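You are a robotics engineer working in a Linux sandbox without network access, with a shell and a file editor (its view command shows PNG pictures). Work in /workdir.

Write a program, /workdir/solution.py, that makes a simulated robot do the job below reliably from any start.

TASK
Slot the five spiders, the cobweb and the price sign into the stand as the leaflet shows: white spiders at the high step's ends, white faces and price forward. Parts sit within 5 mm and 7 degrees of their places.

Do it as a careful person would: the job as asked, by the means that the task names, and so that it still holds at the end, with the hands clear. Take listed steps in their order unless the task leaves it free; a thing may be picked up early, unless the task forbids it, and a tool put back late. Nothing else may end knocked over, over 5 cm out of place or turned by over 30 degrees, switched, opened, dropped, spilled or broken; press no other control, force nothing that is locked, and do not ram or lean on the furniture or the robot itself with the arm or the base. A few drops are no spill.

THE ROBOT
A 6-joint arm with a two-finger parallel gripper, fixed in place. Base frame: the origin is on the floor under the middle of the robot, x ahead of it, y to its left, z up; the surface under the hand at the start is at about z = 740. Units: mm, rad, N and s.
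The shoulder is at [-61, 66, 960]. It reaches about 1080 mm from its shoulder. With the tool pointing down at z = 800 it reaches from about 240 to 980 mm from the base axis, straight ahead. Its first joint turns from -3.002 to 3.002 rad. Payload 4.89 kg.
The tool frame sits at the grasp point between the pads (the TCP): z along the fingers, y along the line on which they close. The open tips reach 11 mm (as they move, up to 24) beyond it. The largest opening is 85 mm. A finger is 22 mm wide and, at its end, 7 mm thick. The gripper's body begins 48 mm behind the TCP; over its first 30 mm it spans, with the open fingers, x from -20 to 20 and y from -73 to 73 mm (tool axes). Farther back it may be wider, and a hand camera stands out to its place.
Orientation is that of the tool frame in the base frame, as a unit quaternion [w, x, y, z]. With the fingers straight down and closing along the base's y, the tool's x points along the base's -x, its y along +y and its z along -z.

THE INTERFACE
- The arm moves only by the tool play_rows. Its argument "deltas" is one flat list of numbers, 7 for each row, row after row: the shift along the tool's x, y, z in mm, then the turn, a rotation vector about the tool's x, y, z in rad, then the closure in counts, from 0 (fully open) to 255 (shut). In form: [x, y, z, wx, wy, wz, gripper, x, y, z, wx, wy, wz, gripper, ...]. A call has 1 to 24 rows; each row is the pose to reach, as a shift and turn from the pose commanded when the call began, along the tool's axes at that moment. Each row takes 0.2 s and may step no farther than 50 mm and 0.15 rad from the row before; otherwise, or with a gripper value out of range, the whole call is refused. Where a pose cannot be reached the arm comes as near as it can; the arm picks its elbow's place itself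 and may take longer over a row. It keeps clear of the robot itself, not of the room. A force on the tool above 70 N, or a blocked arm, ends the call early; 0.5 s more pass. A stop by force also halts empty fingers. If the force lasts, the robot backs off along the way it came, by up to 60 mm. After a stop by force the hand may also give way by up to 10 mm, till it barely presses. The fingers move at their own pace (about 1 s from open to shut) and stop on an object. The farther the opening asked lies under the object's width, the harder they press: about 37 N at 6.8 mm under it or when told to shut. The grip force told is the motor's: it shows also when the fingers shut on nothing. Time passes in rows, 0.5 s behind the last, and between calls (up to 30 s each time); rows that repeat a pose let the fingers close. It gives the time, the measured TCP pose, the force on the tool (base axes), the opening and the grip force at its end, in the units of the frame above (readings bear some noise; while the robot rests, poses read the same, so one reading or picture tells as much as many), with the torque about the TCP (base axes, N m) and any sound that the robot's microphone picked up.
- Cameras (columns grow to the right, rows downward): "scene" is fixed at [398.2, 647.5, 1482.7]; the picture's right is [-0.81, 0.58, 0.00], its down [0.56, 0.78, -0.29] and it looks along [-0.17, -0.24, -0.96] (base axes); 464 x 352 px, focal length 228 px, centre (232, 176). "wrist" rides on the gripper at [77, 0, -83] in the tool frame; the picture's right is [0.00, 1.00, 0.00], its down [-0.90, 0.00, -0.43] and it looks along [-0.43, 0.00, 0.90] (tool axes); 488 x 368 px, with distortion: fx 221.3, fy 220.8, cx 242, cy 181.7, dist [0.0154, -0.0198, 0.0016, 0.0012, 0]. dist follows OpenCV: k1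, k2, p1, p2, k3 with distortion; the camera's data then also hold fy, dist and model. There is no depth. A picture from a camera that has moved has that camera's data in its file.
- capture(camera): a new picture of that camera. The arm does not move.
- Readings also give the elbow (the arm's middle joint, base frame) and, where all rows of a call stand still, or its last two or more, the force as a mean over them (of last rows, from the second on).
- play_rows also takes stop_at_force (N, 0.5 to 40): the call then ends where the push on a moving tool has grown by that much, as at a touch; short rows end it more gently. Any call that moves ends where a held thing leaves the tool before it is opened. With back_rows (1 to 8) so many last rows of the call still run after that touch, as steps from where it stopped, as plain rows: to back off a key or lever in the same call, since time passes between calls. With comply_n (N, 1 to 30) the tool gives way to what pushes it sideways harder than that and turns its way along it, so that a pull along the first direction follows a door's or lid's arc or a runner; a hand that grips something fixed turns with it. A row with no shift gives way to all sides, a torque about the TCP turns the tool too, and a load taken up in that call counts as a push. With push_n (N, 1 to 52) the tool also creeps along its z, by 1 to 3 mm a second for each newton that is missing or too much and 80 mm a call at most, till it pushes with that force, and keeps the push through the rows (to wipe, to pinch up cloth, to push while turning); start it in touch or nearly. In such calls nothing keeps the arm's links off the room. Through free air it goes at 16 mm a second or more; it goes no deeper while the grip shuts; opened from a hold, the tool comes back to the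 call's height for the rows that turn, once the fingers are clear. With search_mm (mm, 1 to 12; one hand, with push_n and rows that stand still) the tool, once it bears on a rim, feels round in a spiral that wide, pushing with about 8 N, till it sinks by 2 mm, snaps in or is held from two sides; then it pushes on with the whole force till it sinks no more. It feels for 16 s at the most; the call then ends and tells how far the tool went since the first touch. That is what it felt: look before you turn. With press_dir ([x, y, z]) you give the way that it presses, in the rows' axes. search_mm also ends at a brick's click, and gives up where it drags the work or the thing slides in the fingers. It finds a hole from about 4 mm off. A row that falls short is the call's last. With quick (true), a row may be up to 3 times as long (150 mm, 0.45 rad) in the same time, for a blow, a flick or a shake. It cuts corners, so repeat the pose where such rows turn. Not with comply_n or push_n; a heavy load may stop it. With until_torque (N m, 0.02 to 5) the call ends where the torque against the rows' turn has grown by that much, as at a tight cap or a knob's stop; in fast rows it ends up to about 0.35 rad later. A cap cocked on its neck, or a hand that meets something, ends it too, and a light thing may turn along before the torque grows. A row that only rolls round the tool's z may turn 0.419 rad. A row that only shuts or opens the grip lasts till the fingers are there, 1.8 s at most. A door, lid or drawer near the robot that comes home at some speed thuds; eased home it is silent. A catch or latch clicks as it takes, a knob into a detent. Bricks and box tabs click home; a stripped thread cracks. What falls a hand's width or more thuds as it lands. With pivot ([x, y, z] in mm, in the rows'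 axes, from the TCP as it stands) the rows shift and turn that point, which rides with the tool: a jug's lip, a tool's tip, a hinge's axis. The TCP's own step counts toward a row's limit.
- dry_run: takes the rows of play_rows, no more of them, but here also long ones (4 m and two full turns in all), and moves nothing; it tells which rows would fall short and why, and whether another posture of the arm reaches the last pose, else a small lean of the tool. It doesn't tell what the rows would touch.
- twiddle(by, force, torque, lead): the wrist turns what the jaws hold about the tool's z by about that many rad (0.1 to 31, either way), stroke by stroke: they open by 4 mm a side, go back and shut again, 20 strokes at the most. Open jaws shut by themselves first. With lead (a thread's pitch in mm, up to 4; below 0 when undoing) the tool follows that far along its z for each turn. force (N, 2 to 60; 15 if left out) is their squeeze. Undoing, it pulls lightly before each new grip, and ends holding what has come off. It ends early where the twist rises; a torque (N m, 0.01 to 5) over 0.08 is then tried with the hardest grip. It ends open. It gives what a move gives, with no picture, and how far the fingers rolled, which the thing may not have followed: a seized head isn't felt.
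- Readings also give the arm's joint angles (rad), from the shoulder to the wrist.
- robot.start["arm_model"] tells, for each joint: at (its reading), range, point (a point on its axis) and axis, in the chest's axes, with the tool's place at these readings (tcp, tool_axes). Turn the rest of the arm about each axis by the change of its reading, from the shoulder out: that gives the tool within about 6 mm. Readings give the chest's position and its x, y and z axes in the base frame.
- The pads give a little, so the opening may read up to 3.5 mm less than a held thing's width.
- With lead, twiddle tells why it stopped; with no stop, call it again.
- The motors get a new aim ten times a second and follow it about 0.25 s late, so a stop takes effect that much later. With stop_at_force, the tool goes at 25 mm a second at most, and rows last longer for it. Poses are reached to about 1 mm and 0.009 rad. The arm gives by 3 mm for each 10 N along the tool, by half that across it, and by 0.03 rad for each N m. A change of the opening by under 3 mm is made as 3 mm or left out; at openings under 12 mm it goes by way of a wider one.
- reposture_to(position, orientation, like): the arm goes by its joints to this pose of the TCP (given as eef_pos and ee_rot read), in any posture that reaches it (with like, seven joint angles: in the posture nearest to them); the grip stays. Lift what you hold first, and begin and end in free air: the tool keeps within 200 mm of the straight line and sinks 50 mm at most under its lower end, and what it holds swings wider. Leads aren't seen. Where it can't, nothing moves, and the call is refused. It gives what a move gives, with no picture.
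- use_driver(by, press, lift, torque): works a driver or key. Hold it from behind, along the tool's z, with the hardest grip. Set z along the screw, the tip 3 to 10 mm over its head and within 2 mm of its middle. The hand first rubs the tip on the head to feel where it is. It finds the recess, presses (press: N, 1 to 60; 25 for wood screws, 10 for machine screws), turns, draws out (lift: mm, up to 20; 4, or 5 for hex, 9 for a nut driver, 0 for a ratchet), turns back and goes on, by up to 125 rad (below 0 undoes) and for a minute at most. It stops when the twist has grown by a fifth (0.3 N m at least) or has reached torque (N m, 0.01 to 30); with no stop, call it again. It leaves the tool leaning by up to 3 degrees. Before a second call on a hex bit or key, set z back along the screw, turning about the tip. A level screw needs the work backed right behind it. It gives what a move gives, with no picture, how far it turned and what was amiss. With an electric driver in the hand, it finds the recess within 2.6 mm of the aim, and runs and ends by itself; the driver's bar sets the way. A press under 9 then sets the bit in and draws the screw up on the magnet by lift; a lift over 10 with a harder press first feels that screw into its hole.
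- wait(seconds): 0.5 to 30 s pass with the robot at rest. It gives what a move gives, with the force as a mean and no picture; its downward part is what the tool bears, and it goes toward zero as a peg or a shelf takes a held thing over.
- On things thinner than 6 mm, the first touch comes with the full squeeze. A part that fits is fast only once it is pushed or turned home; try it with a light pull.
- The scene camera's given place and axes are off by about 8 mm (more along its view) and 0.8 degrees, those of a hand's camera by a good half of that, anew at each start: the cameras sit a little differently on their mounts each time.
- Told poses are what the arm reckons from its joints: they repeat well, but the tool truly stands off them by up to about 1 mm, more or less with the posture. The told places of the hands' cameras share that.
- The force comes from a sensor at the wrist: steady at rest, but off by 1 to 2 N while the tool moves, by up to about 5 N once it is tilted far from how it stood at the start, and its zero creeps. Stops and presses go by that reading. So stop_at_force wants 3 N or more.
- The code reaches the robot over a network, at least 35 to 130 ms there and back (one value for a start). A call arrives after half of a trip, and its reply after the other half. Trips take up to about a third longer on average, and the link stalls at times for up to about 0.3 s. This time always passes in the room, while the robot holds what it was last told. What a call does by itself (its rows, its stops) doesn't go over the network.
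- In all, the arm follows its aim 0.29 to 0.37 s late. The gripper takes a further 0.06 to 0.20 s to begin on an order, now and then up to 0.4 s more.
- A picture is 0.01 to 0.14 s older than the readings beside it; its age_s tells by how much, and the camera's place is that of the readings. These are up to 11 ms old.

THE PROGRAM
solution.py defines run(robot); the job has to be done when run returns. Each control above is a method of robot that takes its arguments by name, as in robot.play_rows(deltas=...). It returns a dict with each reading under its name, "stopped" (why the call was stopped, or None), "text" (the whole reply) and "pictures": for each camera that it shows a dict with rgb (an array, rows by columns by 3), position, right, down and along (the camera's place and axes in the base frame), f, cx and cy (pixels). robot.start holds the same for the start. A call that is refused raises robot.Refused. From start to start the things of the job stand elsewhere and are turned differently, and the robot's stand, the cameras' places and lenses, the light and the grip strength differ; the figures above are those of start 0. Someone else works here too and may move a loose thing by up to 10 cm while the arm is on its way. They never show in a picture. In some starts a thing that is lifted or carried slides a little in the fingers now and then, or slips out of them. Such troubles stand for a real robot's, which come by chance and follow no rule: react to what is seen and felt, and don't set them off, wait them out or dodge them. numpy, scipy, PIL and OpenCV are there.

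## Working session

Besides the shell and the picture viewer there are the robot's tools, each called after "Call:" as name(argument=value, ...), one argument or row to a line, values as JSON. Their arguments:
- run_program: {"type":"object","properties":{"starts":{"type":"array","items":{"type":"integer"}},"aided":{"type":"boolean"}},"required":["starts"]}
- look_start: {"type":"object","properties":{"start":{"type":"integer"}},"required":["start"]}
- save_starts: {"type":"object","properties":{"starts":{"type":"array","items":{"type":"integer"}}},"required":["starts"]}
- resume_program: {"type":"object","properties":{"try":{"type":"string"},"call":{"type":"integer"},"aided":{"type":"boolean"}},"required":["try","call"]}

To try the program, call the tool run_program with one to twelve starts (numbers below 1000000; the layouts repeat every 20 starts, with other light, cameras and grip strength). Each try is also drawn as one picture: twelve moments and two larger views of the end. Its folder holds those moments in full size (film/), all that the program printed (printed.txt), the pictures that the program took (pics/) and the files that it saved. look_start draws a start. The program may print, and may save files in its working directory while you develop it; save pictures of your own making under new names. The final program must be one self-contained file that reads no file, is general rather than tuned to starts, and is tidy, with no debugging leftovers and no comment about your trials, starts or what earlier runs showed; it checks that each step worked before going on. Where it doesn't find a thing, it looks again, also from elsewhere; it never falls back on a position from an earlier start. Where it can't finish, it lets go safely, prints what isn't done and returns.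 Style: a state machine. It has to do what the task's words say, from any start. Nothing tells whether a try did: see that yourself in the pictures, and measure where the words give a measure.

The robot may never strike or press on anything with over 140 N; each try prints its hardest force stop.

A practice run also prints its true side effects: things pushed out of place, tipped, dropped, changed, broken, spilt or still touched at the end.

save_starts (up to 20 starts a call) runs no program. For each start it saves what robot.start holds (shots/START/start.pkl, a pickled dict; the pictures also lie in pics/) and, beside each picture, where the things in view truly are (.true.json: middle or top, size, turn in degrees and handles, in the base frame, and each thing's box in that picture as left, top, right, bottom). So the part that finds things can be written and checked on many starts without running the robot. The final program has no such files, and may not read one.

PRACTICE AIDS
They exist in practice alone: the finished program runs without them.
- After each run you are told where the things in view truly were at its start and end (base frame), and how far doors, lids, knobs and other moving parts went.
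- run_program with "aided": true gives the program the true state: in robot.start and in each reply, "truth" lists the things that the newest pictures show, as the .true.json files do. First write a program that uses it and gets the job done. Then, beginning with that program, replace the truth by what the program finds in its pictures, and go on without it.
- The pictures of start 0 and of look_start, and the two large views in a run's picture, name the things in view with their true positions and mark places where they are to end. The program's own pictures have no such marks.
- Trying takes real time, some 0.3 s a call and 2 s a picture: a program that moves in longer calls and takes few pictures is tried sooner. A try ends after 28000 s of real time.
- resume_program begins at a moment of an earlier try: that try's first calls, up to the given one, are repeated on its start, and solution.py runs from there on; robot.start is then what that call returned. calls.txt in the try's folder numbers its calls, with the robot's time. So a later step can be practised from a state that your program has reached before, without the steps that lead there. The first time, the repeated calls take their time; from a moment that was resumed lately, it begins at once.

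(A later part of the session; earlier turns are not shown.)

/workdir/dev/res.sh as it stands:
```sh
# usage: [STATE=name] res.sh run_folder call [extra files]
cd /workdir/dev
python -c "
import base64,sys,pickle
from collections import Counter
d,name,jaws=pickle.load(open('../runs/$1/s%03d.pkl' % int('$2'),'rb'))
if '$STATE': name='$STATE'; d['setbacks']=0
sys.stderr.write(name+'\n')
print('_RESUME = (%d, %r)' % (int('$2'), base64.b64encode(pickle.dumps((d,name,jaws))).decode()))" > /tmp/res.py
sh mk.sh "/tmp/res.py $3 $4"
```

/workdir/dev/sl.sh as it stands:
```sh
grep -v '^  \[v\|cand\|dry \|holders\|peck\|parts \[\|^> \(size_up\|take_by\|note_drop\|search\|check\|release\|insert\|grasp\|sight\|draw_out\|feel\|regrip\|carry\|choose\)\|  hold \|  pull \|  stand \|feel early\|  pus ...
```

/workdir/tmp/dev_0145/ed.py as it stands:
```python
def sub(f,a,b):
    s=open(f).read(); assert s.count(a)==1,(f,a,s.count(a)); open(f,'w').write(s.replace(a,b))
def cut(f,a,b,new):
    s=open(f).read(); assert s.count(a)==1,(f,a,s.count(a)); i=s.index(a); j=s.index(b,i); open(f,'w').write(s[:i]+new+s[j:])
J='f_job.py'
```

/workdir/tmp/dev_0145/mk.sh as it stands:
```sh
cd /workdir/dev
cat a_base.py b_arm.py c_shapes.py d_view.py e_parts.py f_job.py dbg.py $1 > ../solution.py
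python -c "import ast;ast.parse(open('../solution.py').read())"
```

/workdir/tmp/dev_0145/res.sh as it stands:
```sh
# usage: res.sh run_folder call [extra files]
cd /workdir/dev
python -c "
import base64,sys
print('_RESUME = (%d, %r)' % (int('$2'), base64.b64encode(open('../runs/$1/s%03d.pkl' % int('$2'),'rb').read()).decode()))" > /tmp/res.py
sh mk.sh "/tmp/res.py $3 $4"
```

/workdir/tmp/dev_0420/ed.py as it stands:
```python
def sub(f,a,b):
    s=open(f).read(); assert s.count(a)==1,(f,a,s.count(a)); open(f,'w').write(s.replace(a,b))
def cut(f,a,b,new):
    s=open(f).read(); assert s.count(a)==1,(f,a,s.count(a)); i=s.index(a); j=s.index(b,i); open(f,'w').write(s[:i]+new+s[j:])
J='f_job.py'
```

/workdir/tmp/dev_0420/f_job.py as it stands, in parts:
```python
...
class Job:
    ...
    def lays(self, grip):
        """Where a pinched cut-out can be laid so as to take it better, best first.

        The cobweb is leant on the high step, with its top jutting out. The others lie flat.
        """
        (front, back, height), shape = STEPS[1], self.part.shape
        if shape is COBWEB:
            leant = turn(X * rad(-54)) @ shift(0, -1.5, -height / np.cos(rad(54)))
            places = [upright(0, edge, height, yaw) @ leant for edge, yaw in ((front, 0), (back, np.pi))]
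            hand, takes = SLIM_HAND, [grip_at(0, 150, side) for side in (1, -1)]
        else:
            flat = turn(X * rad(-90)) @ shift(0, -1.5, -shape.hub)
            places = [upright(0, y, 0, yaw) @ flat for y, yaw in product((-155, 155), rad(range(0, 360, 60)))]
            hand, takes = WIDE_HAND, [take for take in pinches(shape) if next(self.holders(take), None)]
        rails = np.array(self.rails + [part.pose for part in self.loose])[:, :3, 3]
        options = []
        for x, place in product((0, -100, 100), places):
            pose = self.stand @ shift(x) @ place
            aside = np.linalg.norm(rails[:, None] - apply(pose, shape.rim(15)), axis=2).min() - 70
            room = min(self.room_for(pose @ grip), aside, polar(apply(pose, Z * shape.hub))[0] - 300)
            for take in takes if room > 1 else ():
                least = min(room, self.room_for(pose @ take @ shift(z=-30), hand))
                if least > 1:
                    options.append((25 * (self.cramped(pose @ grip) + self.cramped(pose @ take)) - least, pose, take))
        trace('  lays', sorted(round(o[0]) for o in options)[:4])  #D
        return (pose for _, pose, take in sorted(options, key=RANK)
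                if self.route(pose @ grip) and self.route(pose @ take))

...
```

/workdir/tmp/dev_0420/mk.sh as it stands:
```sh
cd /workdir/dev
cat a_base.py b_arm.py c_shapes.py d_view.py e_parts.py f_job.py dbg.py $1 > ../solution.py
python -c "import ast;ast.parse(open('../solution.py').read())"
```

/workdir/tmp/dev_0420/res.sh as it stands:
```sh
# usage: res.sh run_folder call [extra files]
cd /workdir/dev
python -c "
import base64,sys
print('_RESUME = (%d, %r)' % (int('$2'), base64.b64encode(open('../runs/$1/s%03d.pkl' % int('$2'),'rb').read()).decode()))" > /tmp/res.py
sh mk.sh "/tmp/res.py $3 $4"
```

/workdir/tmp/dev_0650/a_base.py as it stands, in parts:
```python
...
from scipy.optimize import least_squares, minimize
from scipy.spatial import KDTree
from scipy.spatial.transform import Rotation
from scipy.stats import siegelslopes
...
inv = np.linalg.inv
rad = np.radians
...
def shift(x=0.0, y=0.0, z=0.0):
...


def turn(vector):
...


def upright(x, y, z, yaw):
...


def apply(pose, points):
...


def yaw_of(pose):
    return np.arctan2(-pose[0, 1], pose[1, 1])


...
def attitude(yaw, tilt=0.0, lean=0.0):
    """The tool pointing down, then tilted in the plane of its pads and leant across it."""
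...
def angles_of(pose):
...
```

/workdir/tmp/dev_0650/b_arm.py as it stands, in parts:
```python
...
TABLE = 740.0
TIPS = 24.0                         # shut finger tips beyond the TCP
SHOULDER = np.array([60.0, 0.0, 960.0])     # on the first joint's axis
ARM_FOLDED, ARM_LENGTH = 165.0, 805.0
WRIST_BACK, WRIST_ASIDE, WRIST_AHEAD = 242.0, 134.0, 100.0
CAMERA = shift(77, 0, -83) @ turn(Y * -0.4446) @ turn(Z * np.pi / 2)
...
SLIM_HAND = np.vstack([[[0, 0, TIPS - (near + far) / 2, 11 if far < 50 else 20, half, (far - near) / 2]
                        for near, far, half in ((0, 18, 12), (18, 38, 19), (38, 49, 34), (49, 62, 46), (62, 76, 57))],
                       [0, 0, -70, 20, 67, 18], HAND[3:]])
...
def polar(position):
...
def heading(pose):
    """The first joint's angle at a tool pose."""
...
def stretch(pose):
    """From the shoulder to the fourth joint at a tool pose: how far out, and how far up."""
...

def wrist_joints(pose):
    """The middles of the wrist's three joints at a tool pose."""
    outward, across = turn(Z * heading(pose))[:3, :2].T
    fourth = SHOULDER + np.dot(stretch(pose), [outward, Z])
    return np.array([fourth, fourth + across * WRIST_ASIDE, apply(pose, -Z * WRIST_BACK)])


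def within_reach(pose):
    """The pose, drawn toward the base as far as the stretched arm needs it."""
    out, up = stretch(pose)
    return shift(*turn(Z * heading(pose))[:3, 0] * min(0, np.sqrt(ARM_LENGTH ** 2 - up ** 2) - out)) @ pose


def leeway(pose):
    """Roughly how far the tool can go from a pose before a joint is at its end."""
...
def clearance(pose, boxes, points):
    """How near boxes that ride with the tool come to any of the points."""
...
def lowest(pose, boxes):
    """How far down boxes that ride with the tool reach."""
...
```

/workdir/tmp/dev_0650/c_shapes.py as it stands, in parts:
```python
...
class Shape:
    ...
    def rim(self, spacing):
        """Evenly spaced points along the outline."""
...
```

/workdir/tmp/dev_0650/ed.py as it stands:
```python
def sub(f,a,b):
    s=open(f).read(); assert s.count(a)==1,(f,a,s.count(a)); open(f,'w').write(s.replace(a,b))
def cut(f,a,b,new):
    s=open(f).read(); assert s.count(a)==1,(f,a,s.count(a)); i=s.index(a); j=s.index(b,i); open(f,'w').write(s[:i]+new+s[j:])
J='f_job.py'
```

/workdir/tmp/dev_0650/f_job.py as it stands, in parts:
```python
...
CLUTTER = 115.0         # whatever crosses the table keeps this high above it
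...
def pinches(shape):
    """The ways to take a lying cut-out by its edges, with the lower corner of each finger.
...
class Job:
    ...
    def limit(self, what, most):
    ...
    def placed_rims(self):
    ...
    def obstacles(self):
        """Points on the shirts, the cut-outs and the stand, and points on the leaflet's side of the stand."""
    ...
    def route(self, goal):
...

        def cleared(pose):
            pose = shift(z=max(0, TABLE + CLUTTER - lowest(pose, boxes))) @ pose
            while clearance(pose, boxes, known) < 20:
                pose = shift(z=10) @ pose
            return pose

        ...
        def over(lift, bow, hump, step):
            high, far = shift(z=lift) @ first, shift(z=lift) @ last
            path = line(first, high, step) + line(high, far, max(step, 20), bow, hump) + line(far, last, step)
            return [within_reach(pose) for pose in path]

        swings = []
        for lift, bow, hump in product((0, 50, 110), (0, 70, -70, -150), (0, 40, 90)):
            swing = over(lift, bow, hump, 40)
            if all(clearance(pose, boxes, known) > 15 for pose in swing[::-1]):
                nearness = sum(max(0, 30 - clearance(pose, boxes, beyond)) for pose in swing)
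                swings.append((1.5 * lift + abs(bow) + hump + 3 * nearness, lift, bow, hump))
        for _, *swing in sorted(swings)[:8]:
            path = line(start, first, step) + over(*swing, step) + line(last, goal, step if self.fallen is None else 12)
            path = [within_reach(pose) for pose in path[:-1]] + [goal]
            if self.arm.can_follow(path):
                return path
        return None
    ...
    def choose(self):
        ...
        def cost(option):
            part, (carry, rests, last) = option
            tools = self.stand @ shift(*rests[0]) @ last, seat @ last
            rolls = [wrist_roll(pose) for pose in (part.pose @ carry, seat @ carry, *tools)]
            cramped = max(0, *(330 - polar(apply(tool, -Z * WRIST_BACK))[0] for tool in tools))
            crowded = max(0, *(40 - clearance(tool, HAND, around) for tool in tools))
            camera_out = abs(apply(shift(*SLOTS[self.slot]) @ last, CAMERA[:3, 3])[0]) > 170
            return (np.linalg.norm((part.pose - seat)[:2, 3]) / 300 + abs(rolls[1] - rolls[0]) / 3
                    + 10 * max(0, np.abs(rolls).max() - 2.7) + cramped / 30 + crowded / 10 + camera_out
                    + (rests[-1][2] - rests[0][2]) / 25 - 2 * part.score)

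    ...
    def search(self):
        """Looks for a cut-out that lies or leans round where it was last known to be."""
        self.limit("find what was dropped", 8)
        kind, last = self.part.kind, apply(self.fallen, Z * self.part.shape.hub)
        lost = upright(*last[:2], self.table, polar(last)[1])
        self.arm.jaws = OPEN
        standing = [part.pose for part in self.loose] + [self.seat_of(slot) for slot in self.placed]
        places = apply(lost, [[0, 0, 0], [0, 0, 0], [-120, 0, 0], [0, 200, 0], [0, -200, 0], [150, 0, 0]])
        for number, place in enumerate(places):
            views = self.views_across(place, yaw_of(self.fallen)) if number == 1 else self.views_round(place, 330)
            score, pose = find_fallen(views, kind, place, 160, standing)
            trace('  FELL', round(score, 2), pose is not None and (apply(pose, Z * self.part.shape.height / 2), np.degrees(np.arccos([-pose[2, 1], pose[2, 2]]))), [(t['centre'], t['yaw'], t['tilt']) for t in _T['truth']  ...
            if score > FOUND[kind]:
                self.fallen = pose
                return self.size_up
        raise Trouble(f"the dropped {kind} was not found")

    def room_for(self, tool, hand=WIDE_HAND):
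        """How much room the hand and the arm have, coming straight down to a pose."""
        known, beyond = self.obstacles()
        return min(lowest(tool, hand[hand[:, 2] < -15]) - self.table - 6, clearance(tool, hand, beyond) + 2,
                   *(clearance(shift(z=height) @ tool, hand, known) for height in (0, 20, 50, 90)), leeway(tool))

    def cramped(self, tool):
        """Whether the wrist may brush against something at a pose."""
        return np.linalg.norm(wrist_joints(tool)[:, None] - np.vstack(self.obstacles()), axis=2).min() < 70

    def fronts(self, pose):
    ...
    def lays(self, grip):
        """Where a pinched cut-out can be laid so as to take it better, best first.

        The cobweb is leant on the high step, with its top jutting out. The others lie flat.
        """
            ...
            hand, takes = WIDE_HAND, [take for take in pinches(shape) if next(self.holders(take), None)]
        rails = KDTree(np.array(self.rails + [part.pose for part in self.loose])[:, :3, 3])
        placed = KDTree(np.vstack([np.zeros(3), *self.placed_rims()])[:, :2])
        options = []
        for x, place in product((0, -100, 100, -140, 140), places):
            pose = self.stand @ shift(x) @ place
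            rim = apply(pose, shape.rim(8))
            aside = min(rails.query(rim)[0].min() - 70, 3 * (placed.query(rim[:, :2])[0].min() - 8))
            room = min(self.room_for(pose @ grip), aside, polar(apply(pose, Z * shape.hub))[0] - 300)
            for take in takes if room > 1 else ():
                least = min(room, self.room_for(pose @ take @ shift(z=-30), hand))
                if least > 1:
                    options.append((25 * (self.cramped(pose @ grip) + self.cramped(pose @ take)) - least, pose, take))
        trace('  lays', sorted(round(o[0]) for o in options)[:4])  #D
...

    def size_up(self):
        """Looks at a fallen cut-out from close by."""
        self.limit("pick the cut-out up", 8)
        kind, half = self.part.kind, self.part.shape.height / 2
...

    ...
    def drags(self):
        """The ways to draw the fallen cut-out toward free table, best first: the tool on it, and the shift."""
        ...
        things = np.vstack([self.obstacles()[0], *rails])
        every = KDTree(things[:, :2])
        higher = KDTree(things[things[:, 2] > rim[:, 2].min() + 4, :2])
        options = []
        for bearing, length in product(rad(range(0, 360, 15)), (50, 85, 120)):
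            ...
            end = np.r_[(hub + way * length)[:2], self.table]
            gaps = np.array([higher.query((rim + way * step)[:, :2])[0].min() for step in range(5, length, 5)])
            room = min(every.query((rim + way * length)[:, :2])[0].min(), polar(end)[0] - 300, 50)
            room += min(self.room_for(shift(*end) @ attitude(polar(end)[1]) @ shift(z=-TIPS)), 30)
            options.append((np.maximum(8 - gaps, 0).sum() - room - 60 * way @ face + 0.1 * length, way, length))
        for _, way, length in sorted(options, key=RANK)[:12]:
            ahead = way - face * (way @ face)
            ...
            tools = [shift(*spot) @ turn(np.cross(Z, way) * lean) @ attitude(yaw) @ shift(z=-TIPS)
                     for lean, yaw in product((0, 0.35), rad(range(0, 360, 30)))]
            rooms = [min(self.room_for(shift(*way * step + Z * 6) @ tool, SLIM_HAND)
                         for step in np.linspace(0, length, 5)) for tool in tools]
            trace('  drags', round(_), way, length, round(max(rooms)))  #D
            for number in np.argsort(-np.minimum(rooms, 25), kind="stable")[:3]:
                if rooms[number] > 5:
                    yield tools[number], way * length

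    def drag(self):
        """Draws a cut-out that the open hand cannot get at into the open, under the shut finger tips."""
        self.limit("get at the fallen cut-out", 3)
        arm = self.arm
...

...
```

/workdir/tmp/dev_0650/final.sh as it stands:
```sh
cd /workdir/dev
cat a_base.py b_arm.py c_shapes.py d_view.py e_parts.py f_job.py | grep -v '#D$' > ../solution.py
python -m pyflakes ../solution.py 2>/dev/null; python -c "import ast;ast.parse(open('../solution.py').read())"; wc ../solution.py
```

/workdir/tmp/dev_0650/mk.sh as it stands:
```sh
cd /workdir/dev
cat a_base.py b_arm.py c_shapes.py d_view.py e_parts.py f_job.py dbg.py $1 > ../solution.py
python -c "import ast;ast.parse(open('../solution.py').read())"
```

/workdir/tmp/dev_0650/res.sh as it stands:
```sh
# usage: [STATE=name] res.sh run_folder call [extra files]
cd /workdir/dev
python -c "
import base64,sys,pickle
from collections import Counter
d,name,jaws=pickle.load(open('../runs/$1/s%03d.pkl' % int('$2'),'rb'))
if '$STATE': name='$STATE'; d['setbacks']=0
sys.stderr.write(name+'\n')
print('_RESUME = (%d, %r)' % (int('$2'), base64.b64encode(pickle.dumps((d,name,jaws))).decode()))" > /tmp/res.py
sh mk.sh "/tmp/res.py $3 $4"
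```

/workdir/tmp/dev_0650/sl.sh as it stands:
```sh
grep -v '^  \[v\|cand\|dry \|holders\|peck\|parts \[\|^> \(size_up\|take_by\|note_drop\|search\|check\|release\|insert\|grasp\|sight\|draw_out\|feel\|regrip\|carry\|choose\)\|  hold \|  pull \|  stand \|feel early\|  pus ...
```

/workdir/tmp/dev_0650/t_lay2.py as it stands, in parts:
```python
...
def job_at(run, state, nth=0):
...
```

```bash
cd /workdir/dev; PYTHONPATH=. python - <<'E'
from ed import *
B='b_arm.py'
cut(B,'def wrist_joints(pose):','def within_reach','''def arm_clearance(pose, points):
    """How near the forearm and the wrist come to any of the points, at a tool pose."""
    outward, across = turn(Z * heading(pose))[:3, :2].T
    out, up = stretch(pose)
    span = min(np.hypot(out, up), ARM_LENGTH)
    rise = np.arctan2(up, out) + np.arccos(min(1, (UPPER_ARM ** 2 + span ** 2 - FOREARM ** 2) / (2 * UPPER_ARM * span)))
    elbow, fourth = SHOULDER + np.dot([UPPER_ARM * np.array([np.cos(rise), np.sin(rise)]), [out, up]], [outward, Z])
    middles = np.vstack([np.linspace(fourth, elbow, 10), fourth + across * WRIST_ASIDE, apply(pose, -Z * WRIST_BACK)])
    return (cdist(middles, points).min(1) - ([66] + [48] * 11)).min()


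''')
sub(B,"ARM_FOLDED, ARM_LENGTH = 165.0, 805.0\n","UPPER_ARM, FOREARM = 425.0, 392.0\nARM_FOLDED, ARM_LENGTH = 165.0, 805.0\n")
sub('a_base.py',"from scipy.spatial import KDTree\n","from scipy.spatial.distance import cdist\n")
sub(J,'''        def cleared(pose):
            pose = shift(z=max(0, TABLE + CLUTTER - lowest(pose, boxes))) @ pose
            while clearance(pose, boxes, known) < 20:
''','''        def room(pose):
            return min(clearance(pose, boxes, known), arm_clearance(pose, known))

        def cleared(pose):
            pose = shift(z=max(0, TABLE + CLUTTER - lowest(pose, boxes))) @ pose
            while room(pose) < 20:
''')
sub(J,"if all(clearance(pose, boxes, known) > 15 for pose in swing[::-1]):","if all(room(pose) > 15 for pose in swing[::-1]):")
sub(J,'''                   *(clearance(shift(z=height) @ tool, hand, known) for height in (0, 20, 50, 90)), leeway(tool))
''','''                   *(clearance(shift(z=height) @ tool, hand, known) for height in (0, 20, 50, 90)),
                   arm_clearance(tool, known), leeway(tool))
''')
sub(J,'''        """Whether the wrist may brush against something at a pose."""
        return np.linalg.norm(wrist_joints(tool)[:, None] - np.vstack(self.obstacles()), axis=2).min() < 70
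''','''        """Whether the arm may brush against the leaflet at a pose."""
        return arm_clearance(tool, self.obstacles()[1]) < 10
''')
sub(J,'''        rails = KDTree(np.array(self.rails + [part.pose for part in self.loose])[:, :3, 3])
        placed = KDTree(np.vstack([np.zeros(3), *self.placed_rims()])[:, :2])
''','''        rails = np.array(self.rails + [part.pose for part in self.loose])[:, :3, 3]
        placed = np.vstack([np.zeros(3), *self.placed_rims()])
''')
sub(J,"min(rails.query(rim)[0].min() - 70, 3 * (placed.query(rim[:, :2])[0].min() - 8))","min(cdist(rim, rails).min() - 70, 3 * (gap(rim, placed) - 8))")
sub(J,'''        every = KDTree(things[:, :2])
        higher = KDTree(things[things[:, 2] > rim[:, 2].min() + 4, :2])
''','''        higher = things[things[:, 2] > rim[:, 2].min() + 4]
''')
sub(J,"higher.query((rim + way * step)[:, :2])[0].min()","gap(rim + way * step, higher)")
sub(J,"every.query((rim + way * length)[:, :2])[0].min()","gap(rim + way * length, things)")
sub('a_base.py','''def yaw_of(pose):''','''def gap(points, others):
    """How near two sets of points come, seen from above."""
    return cdist(points[:, :2], others[:, :2]).min()


def yaw_of(pose):''')
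sub(J,"            cramped = max(0, *(330","            folded = max(0, *(330")
sub(J,"+ cramped / 30 +","+ folded / 30 +")
E
grep -n '\bgap\b' *_*.py | grep -v '^t_\|^e_[cdrst]' | cut -c1-140; sh final.sh; python lint.py; STATE=pinch sh res.sh 050_start1015 475
```

```text
a_base.py:48:def gap(points, others):
f_job.py:688:            aside = min(cdist(rim, rails).min() - 70, 3 * (gap(rim, placed) - 8))
f_job.py:782:            gaps = np.array([gap(rim + way * step, higher) for step in range(5, length, 5)])
f_job.py:783:            room = min(gap(rim + way * length, things), polar(end)[0] - 300, 50)
 1765 10901 86407 ../solution.py
UNDEFINED set()
1766 linespinch
```

Call:
resume_program(
  try="050_start1015",
  call=475,
  aided=true,
)

```text
start 1015: the program ran to its end; ended at 1268 s after 217 calls; force stops 0; side effects: none; picture: runs/051_start1015/film.png
truly, at the start (base frame, mm): stepped display stand middle [385.0, 470.0, 772.0], turned 12.0 degrees; brown display spider middle [161.0, 645.0, 803.0], turned -46.0 degrees; brown display spider middle [635.0, 225.0, 803.0], turned -43.0 degrees; brown display spider middle [717.0, 313.0, 803.0], turned -43.0 degrees; white display spider middle [204.0, 687.0, 803.0], turned -46.0 degrees; white display spider middle [676.0, 269.0, 803.0], turned -43.0 degrees; cobweb cutout middle [245.0, 727.0, 836.0], turned -46.0 degrees; price sign middle [594.0, 182.0, 782.0], turned -43.0 degrees; spider and cobweb board middle [182.0, 666.0, 751.0], turned -46.0 degrees
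truly, at the end (base frame, mm): stepped display stand middle [385.0, 470.0, 772.0], turned 12.0 degrees; brown display spider middle [161.0, 645.0, 803.0], turned -46.0 degrees; brown display spider middle [718.0, 314.0, 803.0], turned -43.0 degrees; white display spider middle [248.0, 456.0, 844.0], turned 12.0 degrees; white display spider middle [398.0, 740.0, 741.0], turned -46.0 degrees; price sign middle [595.0, 183.0, 782.0], turned -43.0 degrees; spider leaflet middle [586.0, 756.0, 873.0], turned -46.0 degrees; spider and cobweb board middle [182.0, 666.0, 751.0], turned -46.0 degrees; focus lens middle [170.0, 891.0, 763.0], turned -45.0 degrees; air nozzle middle [216.0, 937.0, 775.0], turned -45.0 degrees; dust cap middle [124.0, 845.0, 760.0], turned -45.0 degrees; lens parts board middle [145.0, 916.0, 751.0], turned -45.0 degrees; spacer ring middle [74.0, 894.0, 764.0], turned -45.0 degrees
drag: the hand cannot get at the fallen white spider
drag: the hand cannot get at the fallen white spider
drag: the hand cannot get at the fallen white spider
drag: the hand cannot get at the fallen white spider
Not done: no white spider is in slot 4.
Not done: no brown spider is in slot 5.
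Not done: no brown spider is in slot 6.
Not done: no price sign is in slot 7.
```

```bash
cd /workdir; sh dev/sl.sh 051_start1015 | head -18; cat > dev/t_x.py <<'E'
__name__='x'; exec(open('t_lay2.py').read())
j=job_at('051_start1015','drag',0)
known,beyond=j.obstacles()
hub=apply(j.fallen,Z*50); print(hub, j.fallen[:3,2], apply(inv(j.stand),hub))
for yaw in range(0,360,60):
  for lean in (0,):
    t=shift(*hub+Z*8)@attitude(rad(yaw))@shift(z=-TIPS)
    print(yaw, round(clearance(t,SLIM_HAND,beyond)), round(clearance(t,SLIM_HAND,known)), round(arm_clearance(t,known)), round(arm_clearance(t,beyond)), round(leeway(t)))
o=upright(*j.stand[:3,3],polar(j.stand[:3,3])[1]); print(apply(inv(o),hub), apply(inv(o),[586,756,873]), np.degrees(yaw_of(o)), apply(inv(o),beyond)[:8])
E
cd dev; python t_x.py
```

```text
> pinch 3 t 869.1 call 475
 rooms [-50. -56. -42. -48. -22. -22. -22. -22. -90.]
> drag 3 t 869.1 call 475
 drags -67 [ 0.5 -0.87 0. ] 85 2
 drags -56 [ 0.71 -0.71 0. ] 85 2
 drags -53 [ 0.26 -0.97 0. ] 85 2
 drags -52 [ 0.26 -0.97 0. ] 50 2
 drags -49 [ 0.5 -0.87 0. ] 50 2
 drags -47 [-0.87 0.5 0. ] 50 2
 drags -47 [-0.71 0.71 0. ] 50 2
 drags -47 [-0.5 0.87 0. ] 50 2
 drags -47 [ 0.71 -0.71 0. ] 50 2
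 drags -47 [-0.26 0.97 0. ] 50 2
 drags -47 [ 0.87 -0.5 0. ] 50 2
 drags -47 [0. 1. 0.] 50 2
TROUBLE drag the hand cannot get at the fallen white spider
> back_off 3 t 871.2 call 476
> survey 3 t 876.0 call 478
[398.29 739.01 739.87] [-0.72 -0.69 -0.01] [ 65.82 261.61  -0.4 ]
0 0 124 26 19 109
60 0 103 26 19 109
120 0 88 26 19 109
180 0 124 26 19 80
240 0 130 26 19 -10
300 0 138 26 19 95
[228.06 144.1   -0.4 ] [349.16  -0.32 132.73] 55.190919087479315 [[ 206.74 -240.    120.  ]
 [ 217.54 -240.    150.  ]
 [ 228.34 -240.    180.  ]
 [ 239.14 -240.    210.  ]
 [ 249.94 -240.    240.  ]
 [ 260.74 -240.    270.  ]
 [ 218.74 -210.    120.  ]
 [ 229.54 -210.    150.  ]]
```

```bash
cd /workdir/dev; PYTHONPATH=. python - <<'E'
from ed import *
cut(J,'''        options = []
        for bearing, length in product(rad(range(0, 360, 15))''','''        for _, way, length in sorted''','''        options = []
        for bearing, length in product(rad(range(0, 360, 15)), (50, 90, 130, 180)):
            way = turn(Z * bearing)[:3, 0]
            end = hub + way * length
            gaps = np.array([gap(rim + way * step, higher) for step in range(5, length, 5)])
            astray = max(0, 300 - polar(end)[0]) + max(0, np.linalg.norm(end - self.stand[:3, 3]) - 280) / 3
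            ease = max(self.room_for(shift(*way * length) @ pose @ grip) for grip in pinches(shape))
            room = min(gap(rim + way * length, things), 40) + 4 * np.clip(ease, 0, 15) - astray
            options.append((np.maximum(8 - gaps, 0).sum() - room - 60 * way @ face + 0.15 * length, way, length))
''')
sub(J,'''                     for lean, yaw in product((0, 0.35), rad(range(0, 360, 30)))]
            rooms = [min(self.room_for(shift(*way * step + Z * 6) @ tool, SLIM_HAND)
                         for step in np.linspace(0, length, 5)) for tool in tools]
''','''                     for lean, yaw in product((0, 0.35), rad(range(0, 360, 30)))]
            rooms = [min(self.room_for(shift(*way * step + Z * 6) @ tool, SLIM_HAND)
                         for step in np.linspace(0, length, 5)) for tool in tools]
''')
sub(J,"if rooms[number] > 5:","if rooms[number] > 1.5:")
E
cat > t_x.py <<'E'
__name__='x'; exec(open('t_lay2.py').read())
for run,st,n in (('051_start1015','drag',0),('046_start1004','drag',0),('047_start120','drag',0),('041_start130','pinch',-1)):
    j=job_at(run,st,n); t=time.time(); print(run, np.degrees(yaw_of(j.stand)), apply(inv(j.stand),apply(j.fallen,Z*50)))
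    for tool,way in islice(j.drags(),2): print('   ',np.degrees(angles_of(tool)),way, way@j.stand[:3,:3])
    print(time.time()-t)
E
python t_x.py
```

```text
051_start1015 11.599943980472691 [ 65.82 261.61  -0.4 ]
  drags -41 [-0.26 -0.97  0.  ] 50 -4
  drags -41 [-0. -1.  0.] 50 2
    [-0. -0.  0.] [ -0. -50.   0.] [-10.05 -48.98   0.  ]
    [30. -0.  0.] [ -0. -50.   0.] [-10.05 -48.98   0.  ]
2.180119276046753
046_start1004 -42.66484658314947 [ -7.44 -22.62  19.92]
  drags -79 [-0.5  -0.87  0.  ] 130 2
    [-0. -0.  0.] [ -65.   -112.58    0.  ] [  28.5  -126.84    0.  ]
    [90. -0.  0.] [ -65.   -112.58    0.  ] [  28.5  -126.84    0.  ]
2.0883264541625977
047_start120 123.7882269871028 [-333.11  -64.38   22.74]
  drags 20 [ 0.5  -0.87  0.  ] 130 8
    [ -1.58 -10.34  17.27] [  65.   -112.58    0.  ] [-129.72    8.59    0.  ]
    [61.58 10.34 17.27] [  65.   -112.58    0.  ] [-129.72    8.59    0.  ]
1.6361241340637207
041_start130 -147.05309693980863 [225.94  21.56   8.23]
  drags -17 [ 0.5  -0.87  0.  ] 130 2
    [91.53 17.54  9.87] [  65.   -112.58    0.  ] [  6.68 129.83   0.  ]
    [-88.47 -17.54  -9.87] [  65.   -112.58    0.  ] [  6.68 129.83   0.  ]
2.0843498706817627
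```

```bash
cd /workdir/dev; STATE=pinch sh res.sh 050_start1015 475
```

```text
pinch
```

Call:
resume_program(
  try="050_start1015",
  call=475,
  aided=true,
)

```text
start 1015: the program ran to its end; ended at 1700 s after 459 calls; force stops 0; side effects: none; picture: runs/052_start1015/film.png
truly, at the start (base frame, mm): stepped display stand middle [385.0, 470.0, 772.0], turned 12.0 degrees; brown display spider middle [161.0, 645.0, 803.0], turned -46.0 degrees; brown display spider middle [635.0, 225.0, 803.0], turned -43.0 degrees; brown display spider middle [717.0, 313.0, 803.0], turned -43.0 degrees; white display spider middle [204.0, 687.0, 803.0], turned -46.0 degrees; white display spider middle [676.0, 269.0, 803.0], turned -43.0 degrees; cobweb cutout middle [245.0, 727.0, 836.0], turned -46.0 degrees; price sign middle [594.0, 182.0, 782.0], turned -43.0 degrees; spider and cobweb board middle [182.0, 666.0, 751.0], turned -46.0 degrees
truly, at the end (base frame, mm): stepped display stand middle [385.0, 470.0, 772.0], turned 12.0 degrees; brown display spider middle [291.0, 408.0, 799.0], turned 12.0 degrees; brown display spider middle [382.0, 484.0, 844.0], turned 12.0 degrees; brown display spider middle [497.0, 450.0, 799.0], turned 12.0 degrees; white display spider middle [248.0, 456.0, 844.0], turned 12.0 degrees; white display spider middle [517.0, 512.0, 844.0], turned 12.0 degrees; cobweb cutout middle [374.0, 523.0, 877.0], turned 12.0 degrees; price sign middle [394.0, 429.0, 778.0], turned 12.0 degrees; spider and price board middle [658.0, 250.0, 751.0], turned -43.0 degrees; spider and cobweb board middle [183.0, 666.0, 751.0], turned -46.0 degrees
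search: too many tries to find what was dropped
stand_up: it slipped out of the fingers
All seven cut-outs are in their slots.
```

```bash
cd /workdir; sh dev/sl.sh 052_start1015 | head -90
```

```text
> pinch 3 t 869.1 call 475
 rooms [-50. -56. -42. -48. -22. -22. -22. -22. -90.]
> drag 3 t 869.1 call 475
 drags -41 [-0.26 -0.97 0. ] 50 -4
 drags -41 [-0. -1. 0.] 50 2
 on it [-0.22 0.2 -1.51 0.11 0.34 -0. ] [ 0.2 -0.1 1.3]
 dragged [ -0.08 -16.3 1.51] [-0.2 0.9 2.7]
 dragged [ 0.12 -33.1 1.61] [-0.5 0.8 3. ]
 dragged [ 0.22 -49.5 1.71] [0.4 1.1 3.3]
 FELL 0.98 (([399.55, 708.22, 740.56]), ([ 0.21, 89.81])) [([399.0, 709.0, 741.0], -46.0, 180)]
 no route []
 close 0.98 [ 0. 0.23 -0.36 -0.04 0.01 0.09] tilt [ 0.24 89.85] middle [399.8 708.47 740.29]
> pinch 3 t 938.7 call 506
 rooms [-50. -44. -52. -54. -26. -26. -3. 2. -66.]
 lays [-23, -23, -23, -23]
 no route [([403.75, 712.42, 781.52])]
> drag 3 t 938.7 call 522
 drags -40 [ 0.71 -0.71 0. ] 50 10
 on it [ 0.2 0.06 -1.17 0.08 -0.24 -0. ] [ 0. -0.1 0.6]
 dragged [ 11.14 -11. 1.07] [-1.2 1. 4.8]
 dragged [ 24.04 -23.2 1.07] [-2.2 0.8 4.2]
 dragged [ 35.54 -35.3 0.97] [-1.6 0.8 3.9]
 FELL 0.98 (([419.49, 690.33, 740.25]), ([ 0.17, 89.83])) [([418.0, 691.0, 741.0], -46.0, 180)]
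 close 0.98 [-0.05 -0.2 0.03 0.09 -0.02 0.06] tilt [ 0.27 89.74] middle [419.52 690.25 740.52]
> pinch 3 t 1035.1 call 558
 rooms [-25. -34. -31. -38. -24. -24. -6. 2. -61.]
 lays [-23, -23, -23, -23]
 down [-0.4 -1.03 -0.34 -0.13 0. 0.25] [ -90. -120. 0.] [-0.4 -1.1 1.5]
 pinched 67.2 26.6 [ 0.4 -0.9 0.8]
> lay_down 3 t 1069.3 call 584
 lays [-24, -24, -24, -24]
 propped [ 0.18 1.15 -0.19 -0.17 0.03 0.01] [-0.3 0.1 -0.6] T [ 0.5 -0.2 0.7] yaw -179.6 tilt 180 h 4.0
TROUBLE search too many tries to find what was dropped
> back_off 3 t 1103.6 call 607
> survey 3 t 1105.7 call 609
 FELL 0.97 (([418.96, 316.79, 740.1 ]), ([ 0.08, 90.08])) [([418.0, 317.0, 741.0], -168.0, 180)]
 close 0.97 [-0.03 -0.43 0.17 0.08 -0.02 0.06] tilt [ 0.04 89.99] middle [418.88 316.94 740.6 ]
> pinch 3 t 1277.5 call 697
 rooms [ -0. -10. 0. -8. 22. 0. 12. 22. 15.]
 down [-0.51 -2.06 -0.32 -0.18 0.1 -0.1 ] [90. 60. 0.] [ 0.2 -0.4 1.6]
 pinched 66.6 27.0 [ 0.5 -0.6 0.6]
> stand_up 3 t 1297.0 call 709
DROP white spider stand_up 1303.4 moved [-221.67 62.29 155.44]
 FELL 0.97 (([417.71, 415.9 , 775.17]), ([31.86, 71.1 ])) [([416.0, 416.0, 776.0], 144.0, 148)]
 close 0.97 [-0.15 0.13 0.09 0.15 -0.01 0.06] tilt [32. 70.96] middle [417.66 416.04 775.26]
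> pinch 3 t 1359.5 call 739
 rooms [ 18. 10. 19. 2. 20. 19. -6. 5. -15.]
 down [-0.18 0.35 -0.01 -0.15 0.11 -0.06] [90. 45. 0.] [-0.5 -1.1 3.1]
 pinched 66.9 26.6 [ 1.1 -2.4 2.9]
> stand_up 3 t 1382.3 call 752
 in hand True 0.8 [ 1.21 0. 1.15 -0. -1.17 0. ] T [-1.2 -0. -0.9] yaw 179.3 tilt 88 h 100.0 66.9
 stood [-0.02 0.25 -9.94 0.17 -0.13 0.34] [-0.8 -0.2 2.1]
 by faces 42 [-0. -0. 0.]
 seated 3 0.86 [-1.21 0. 0.52 0.16 0.75 0. ] True T [-1.5 1.2 0. ] yaw 0.3 tilt 90 h 99.0
 chose brown spider [161.92 644.29] [-105. -59. 19.] [27. 0. 56.] [180. -0. 0.] roll [-1.14 -2.58 -2.61]
 seated 4 0.85 [ 0.25 0. 0.71 -0.15 0.01 -0. ] True T [-0.6 1.2 0. ] yaw 0.4 tilt 90 h 99.0
 chose brown spider [719.44 313.23] [105. -59. 19.] [-27. 0. 56.] [-0. -0. 0.] roll [1.01 0.38 0.4 ]
 seated 5 0.83 [-0.32 -0. -1.33 -0.43 0.25 -0. ] True T [-0.4 0.6 0. ] yaw 0.3 tilt 90 h 99.0
 chose price sign [596.05 183.19] [ 0. -59. 19.] [ 0. 0. 47.] [-0. -0. 0.] roll [0.82 0.45 0.45]
 seated 6 0.93 [-0.61 0.02 5.03 -0.14 -1.29 0. ] True T [-0.5 1. -0.5] yaw 0.4 tilt 90 h 57.0
> finish 6 t 1698.4 call 933
END [(0, 'T [-1.1 1.2 -0.5] yaw 0.4 tilt 90 h 165.0'), (1, 'T [-1.1 1.4 0. ] yaw 0.4 tilt 90 h 99.0'), (2, 'T [-0.4 1. 0. ] yaw 0.4 tilt 90 h 99.0'), 
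```

```bash
cd /workdir/dev; PYTHONPATH=. python - <<'E'
from ed import *
sub(J,'self.limit("find what was dropped", 8)','self.limit("find what was dropped", 12)')
sub(J,'self.limit("pick the cut-out up", 8)','self.limit("pick the cut-out up", 12)')
sub(J,'self.limit("get at the fallen cut-out", 3)','self.limit("get at the fallen cut-out", 4)')
E
sh mk.sh
```

```text
(no output)
```

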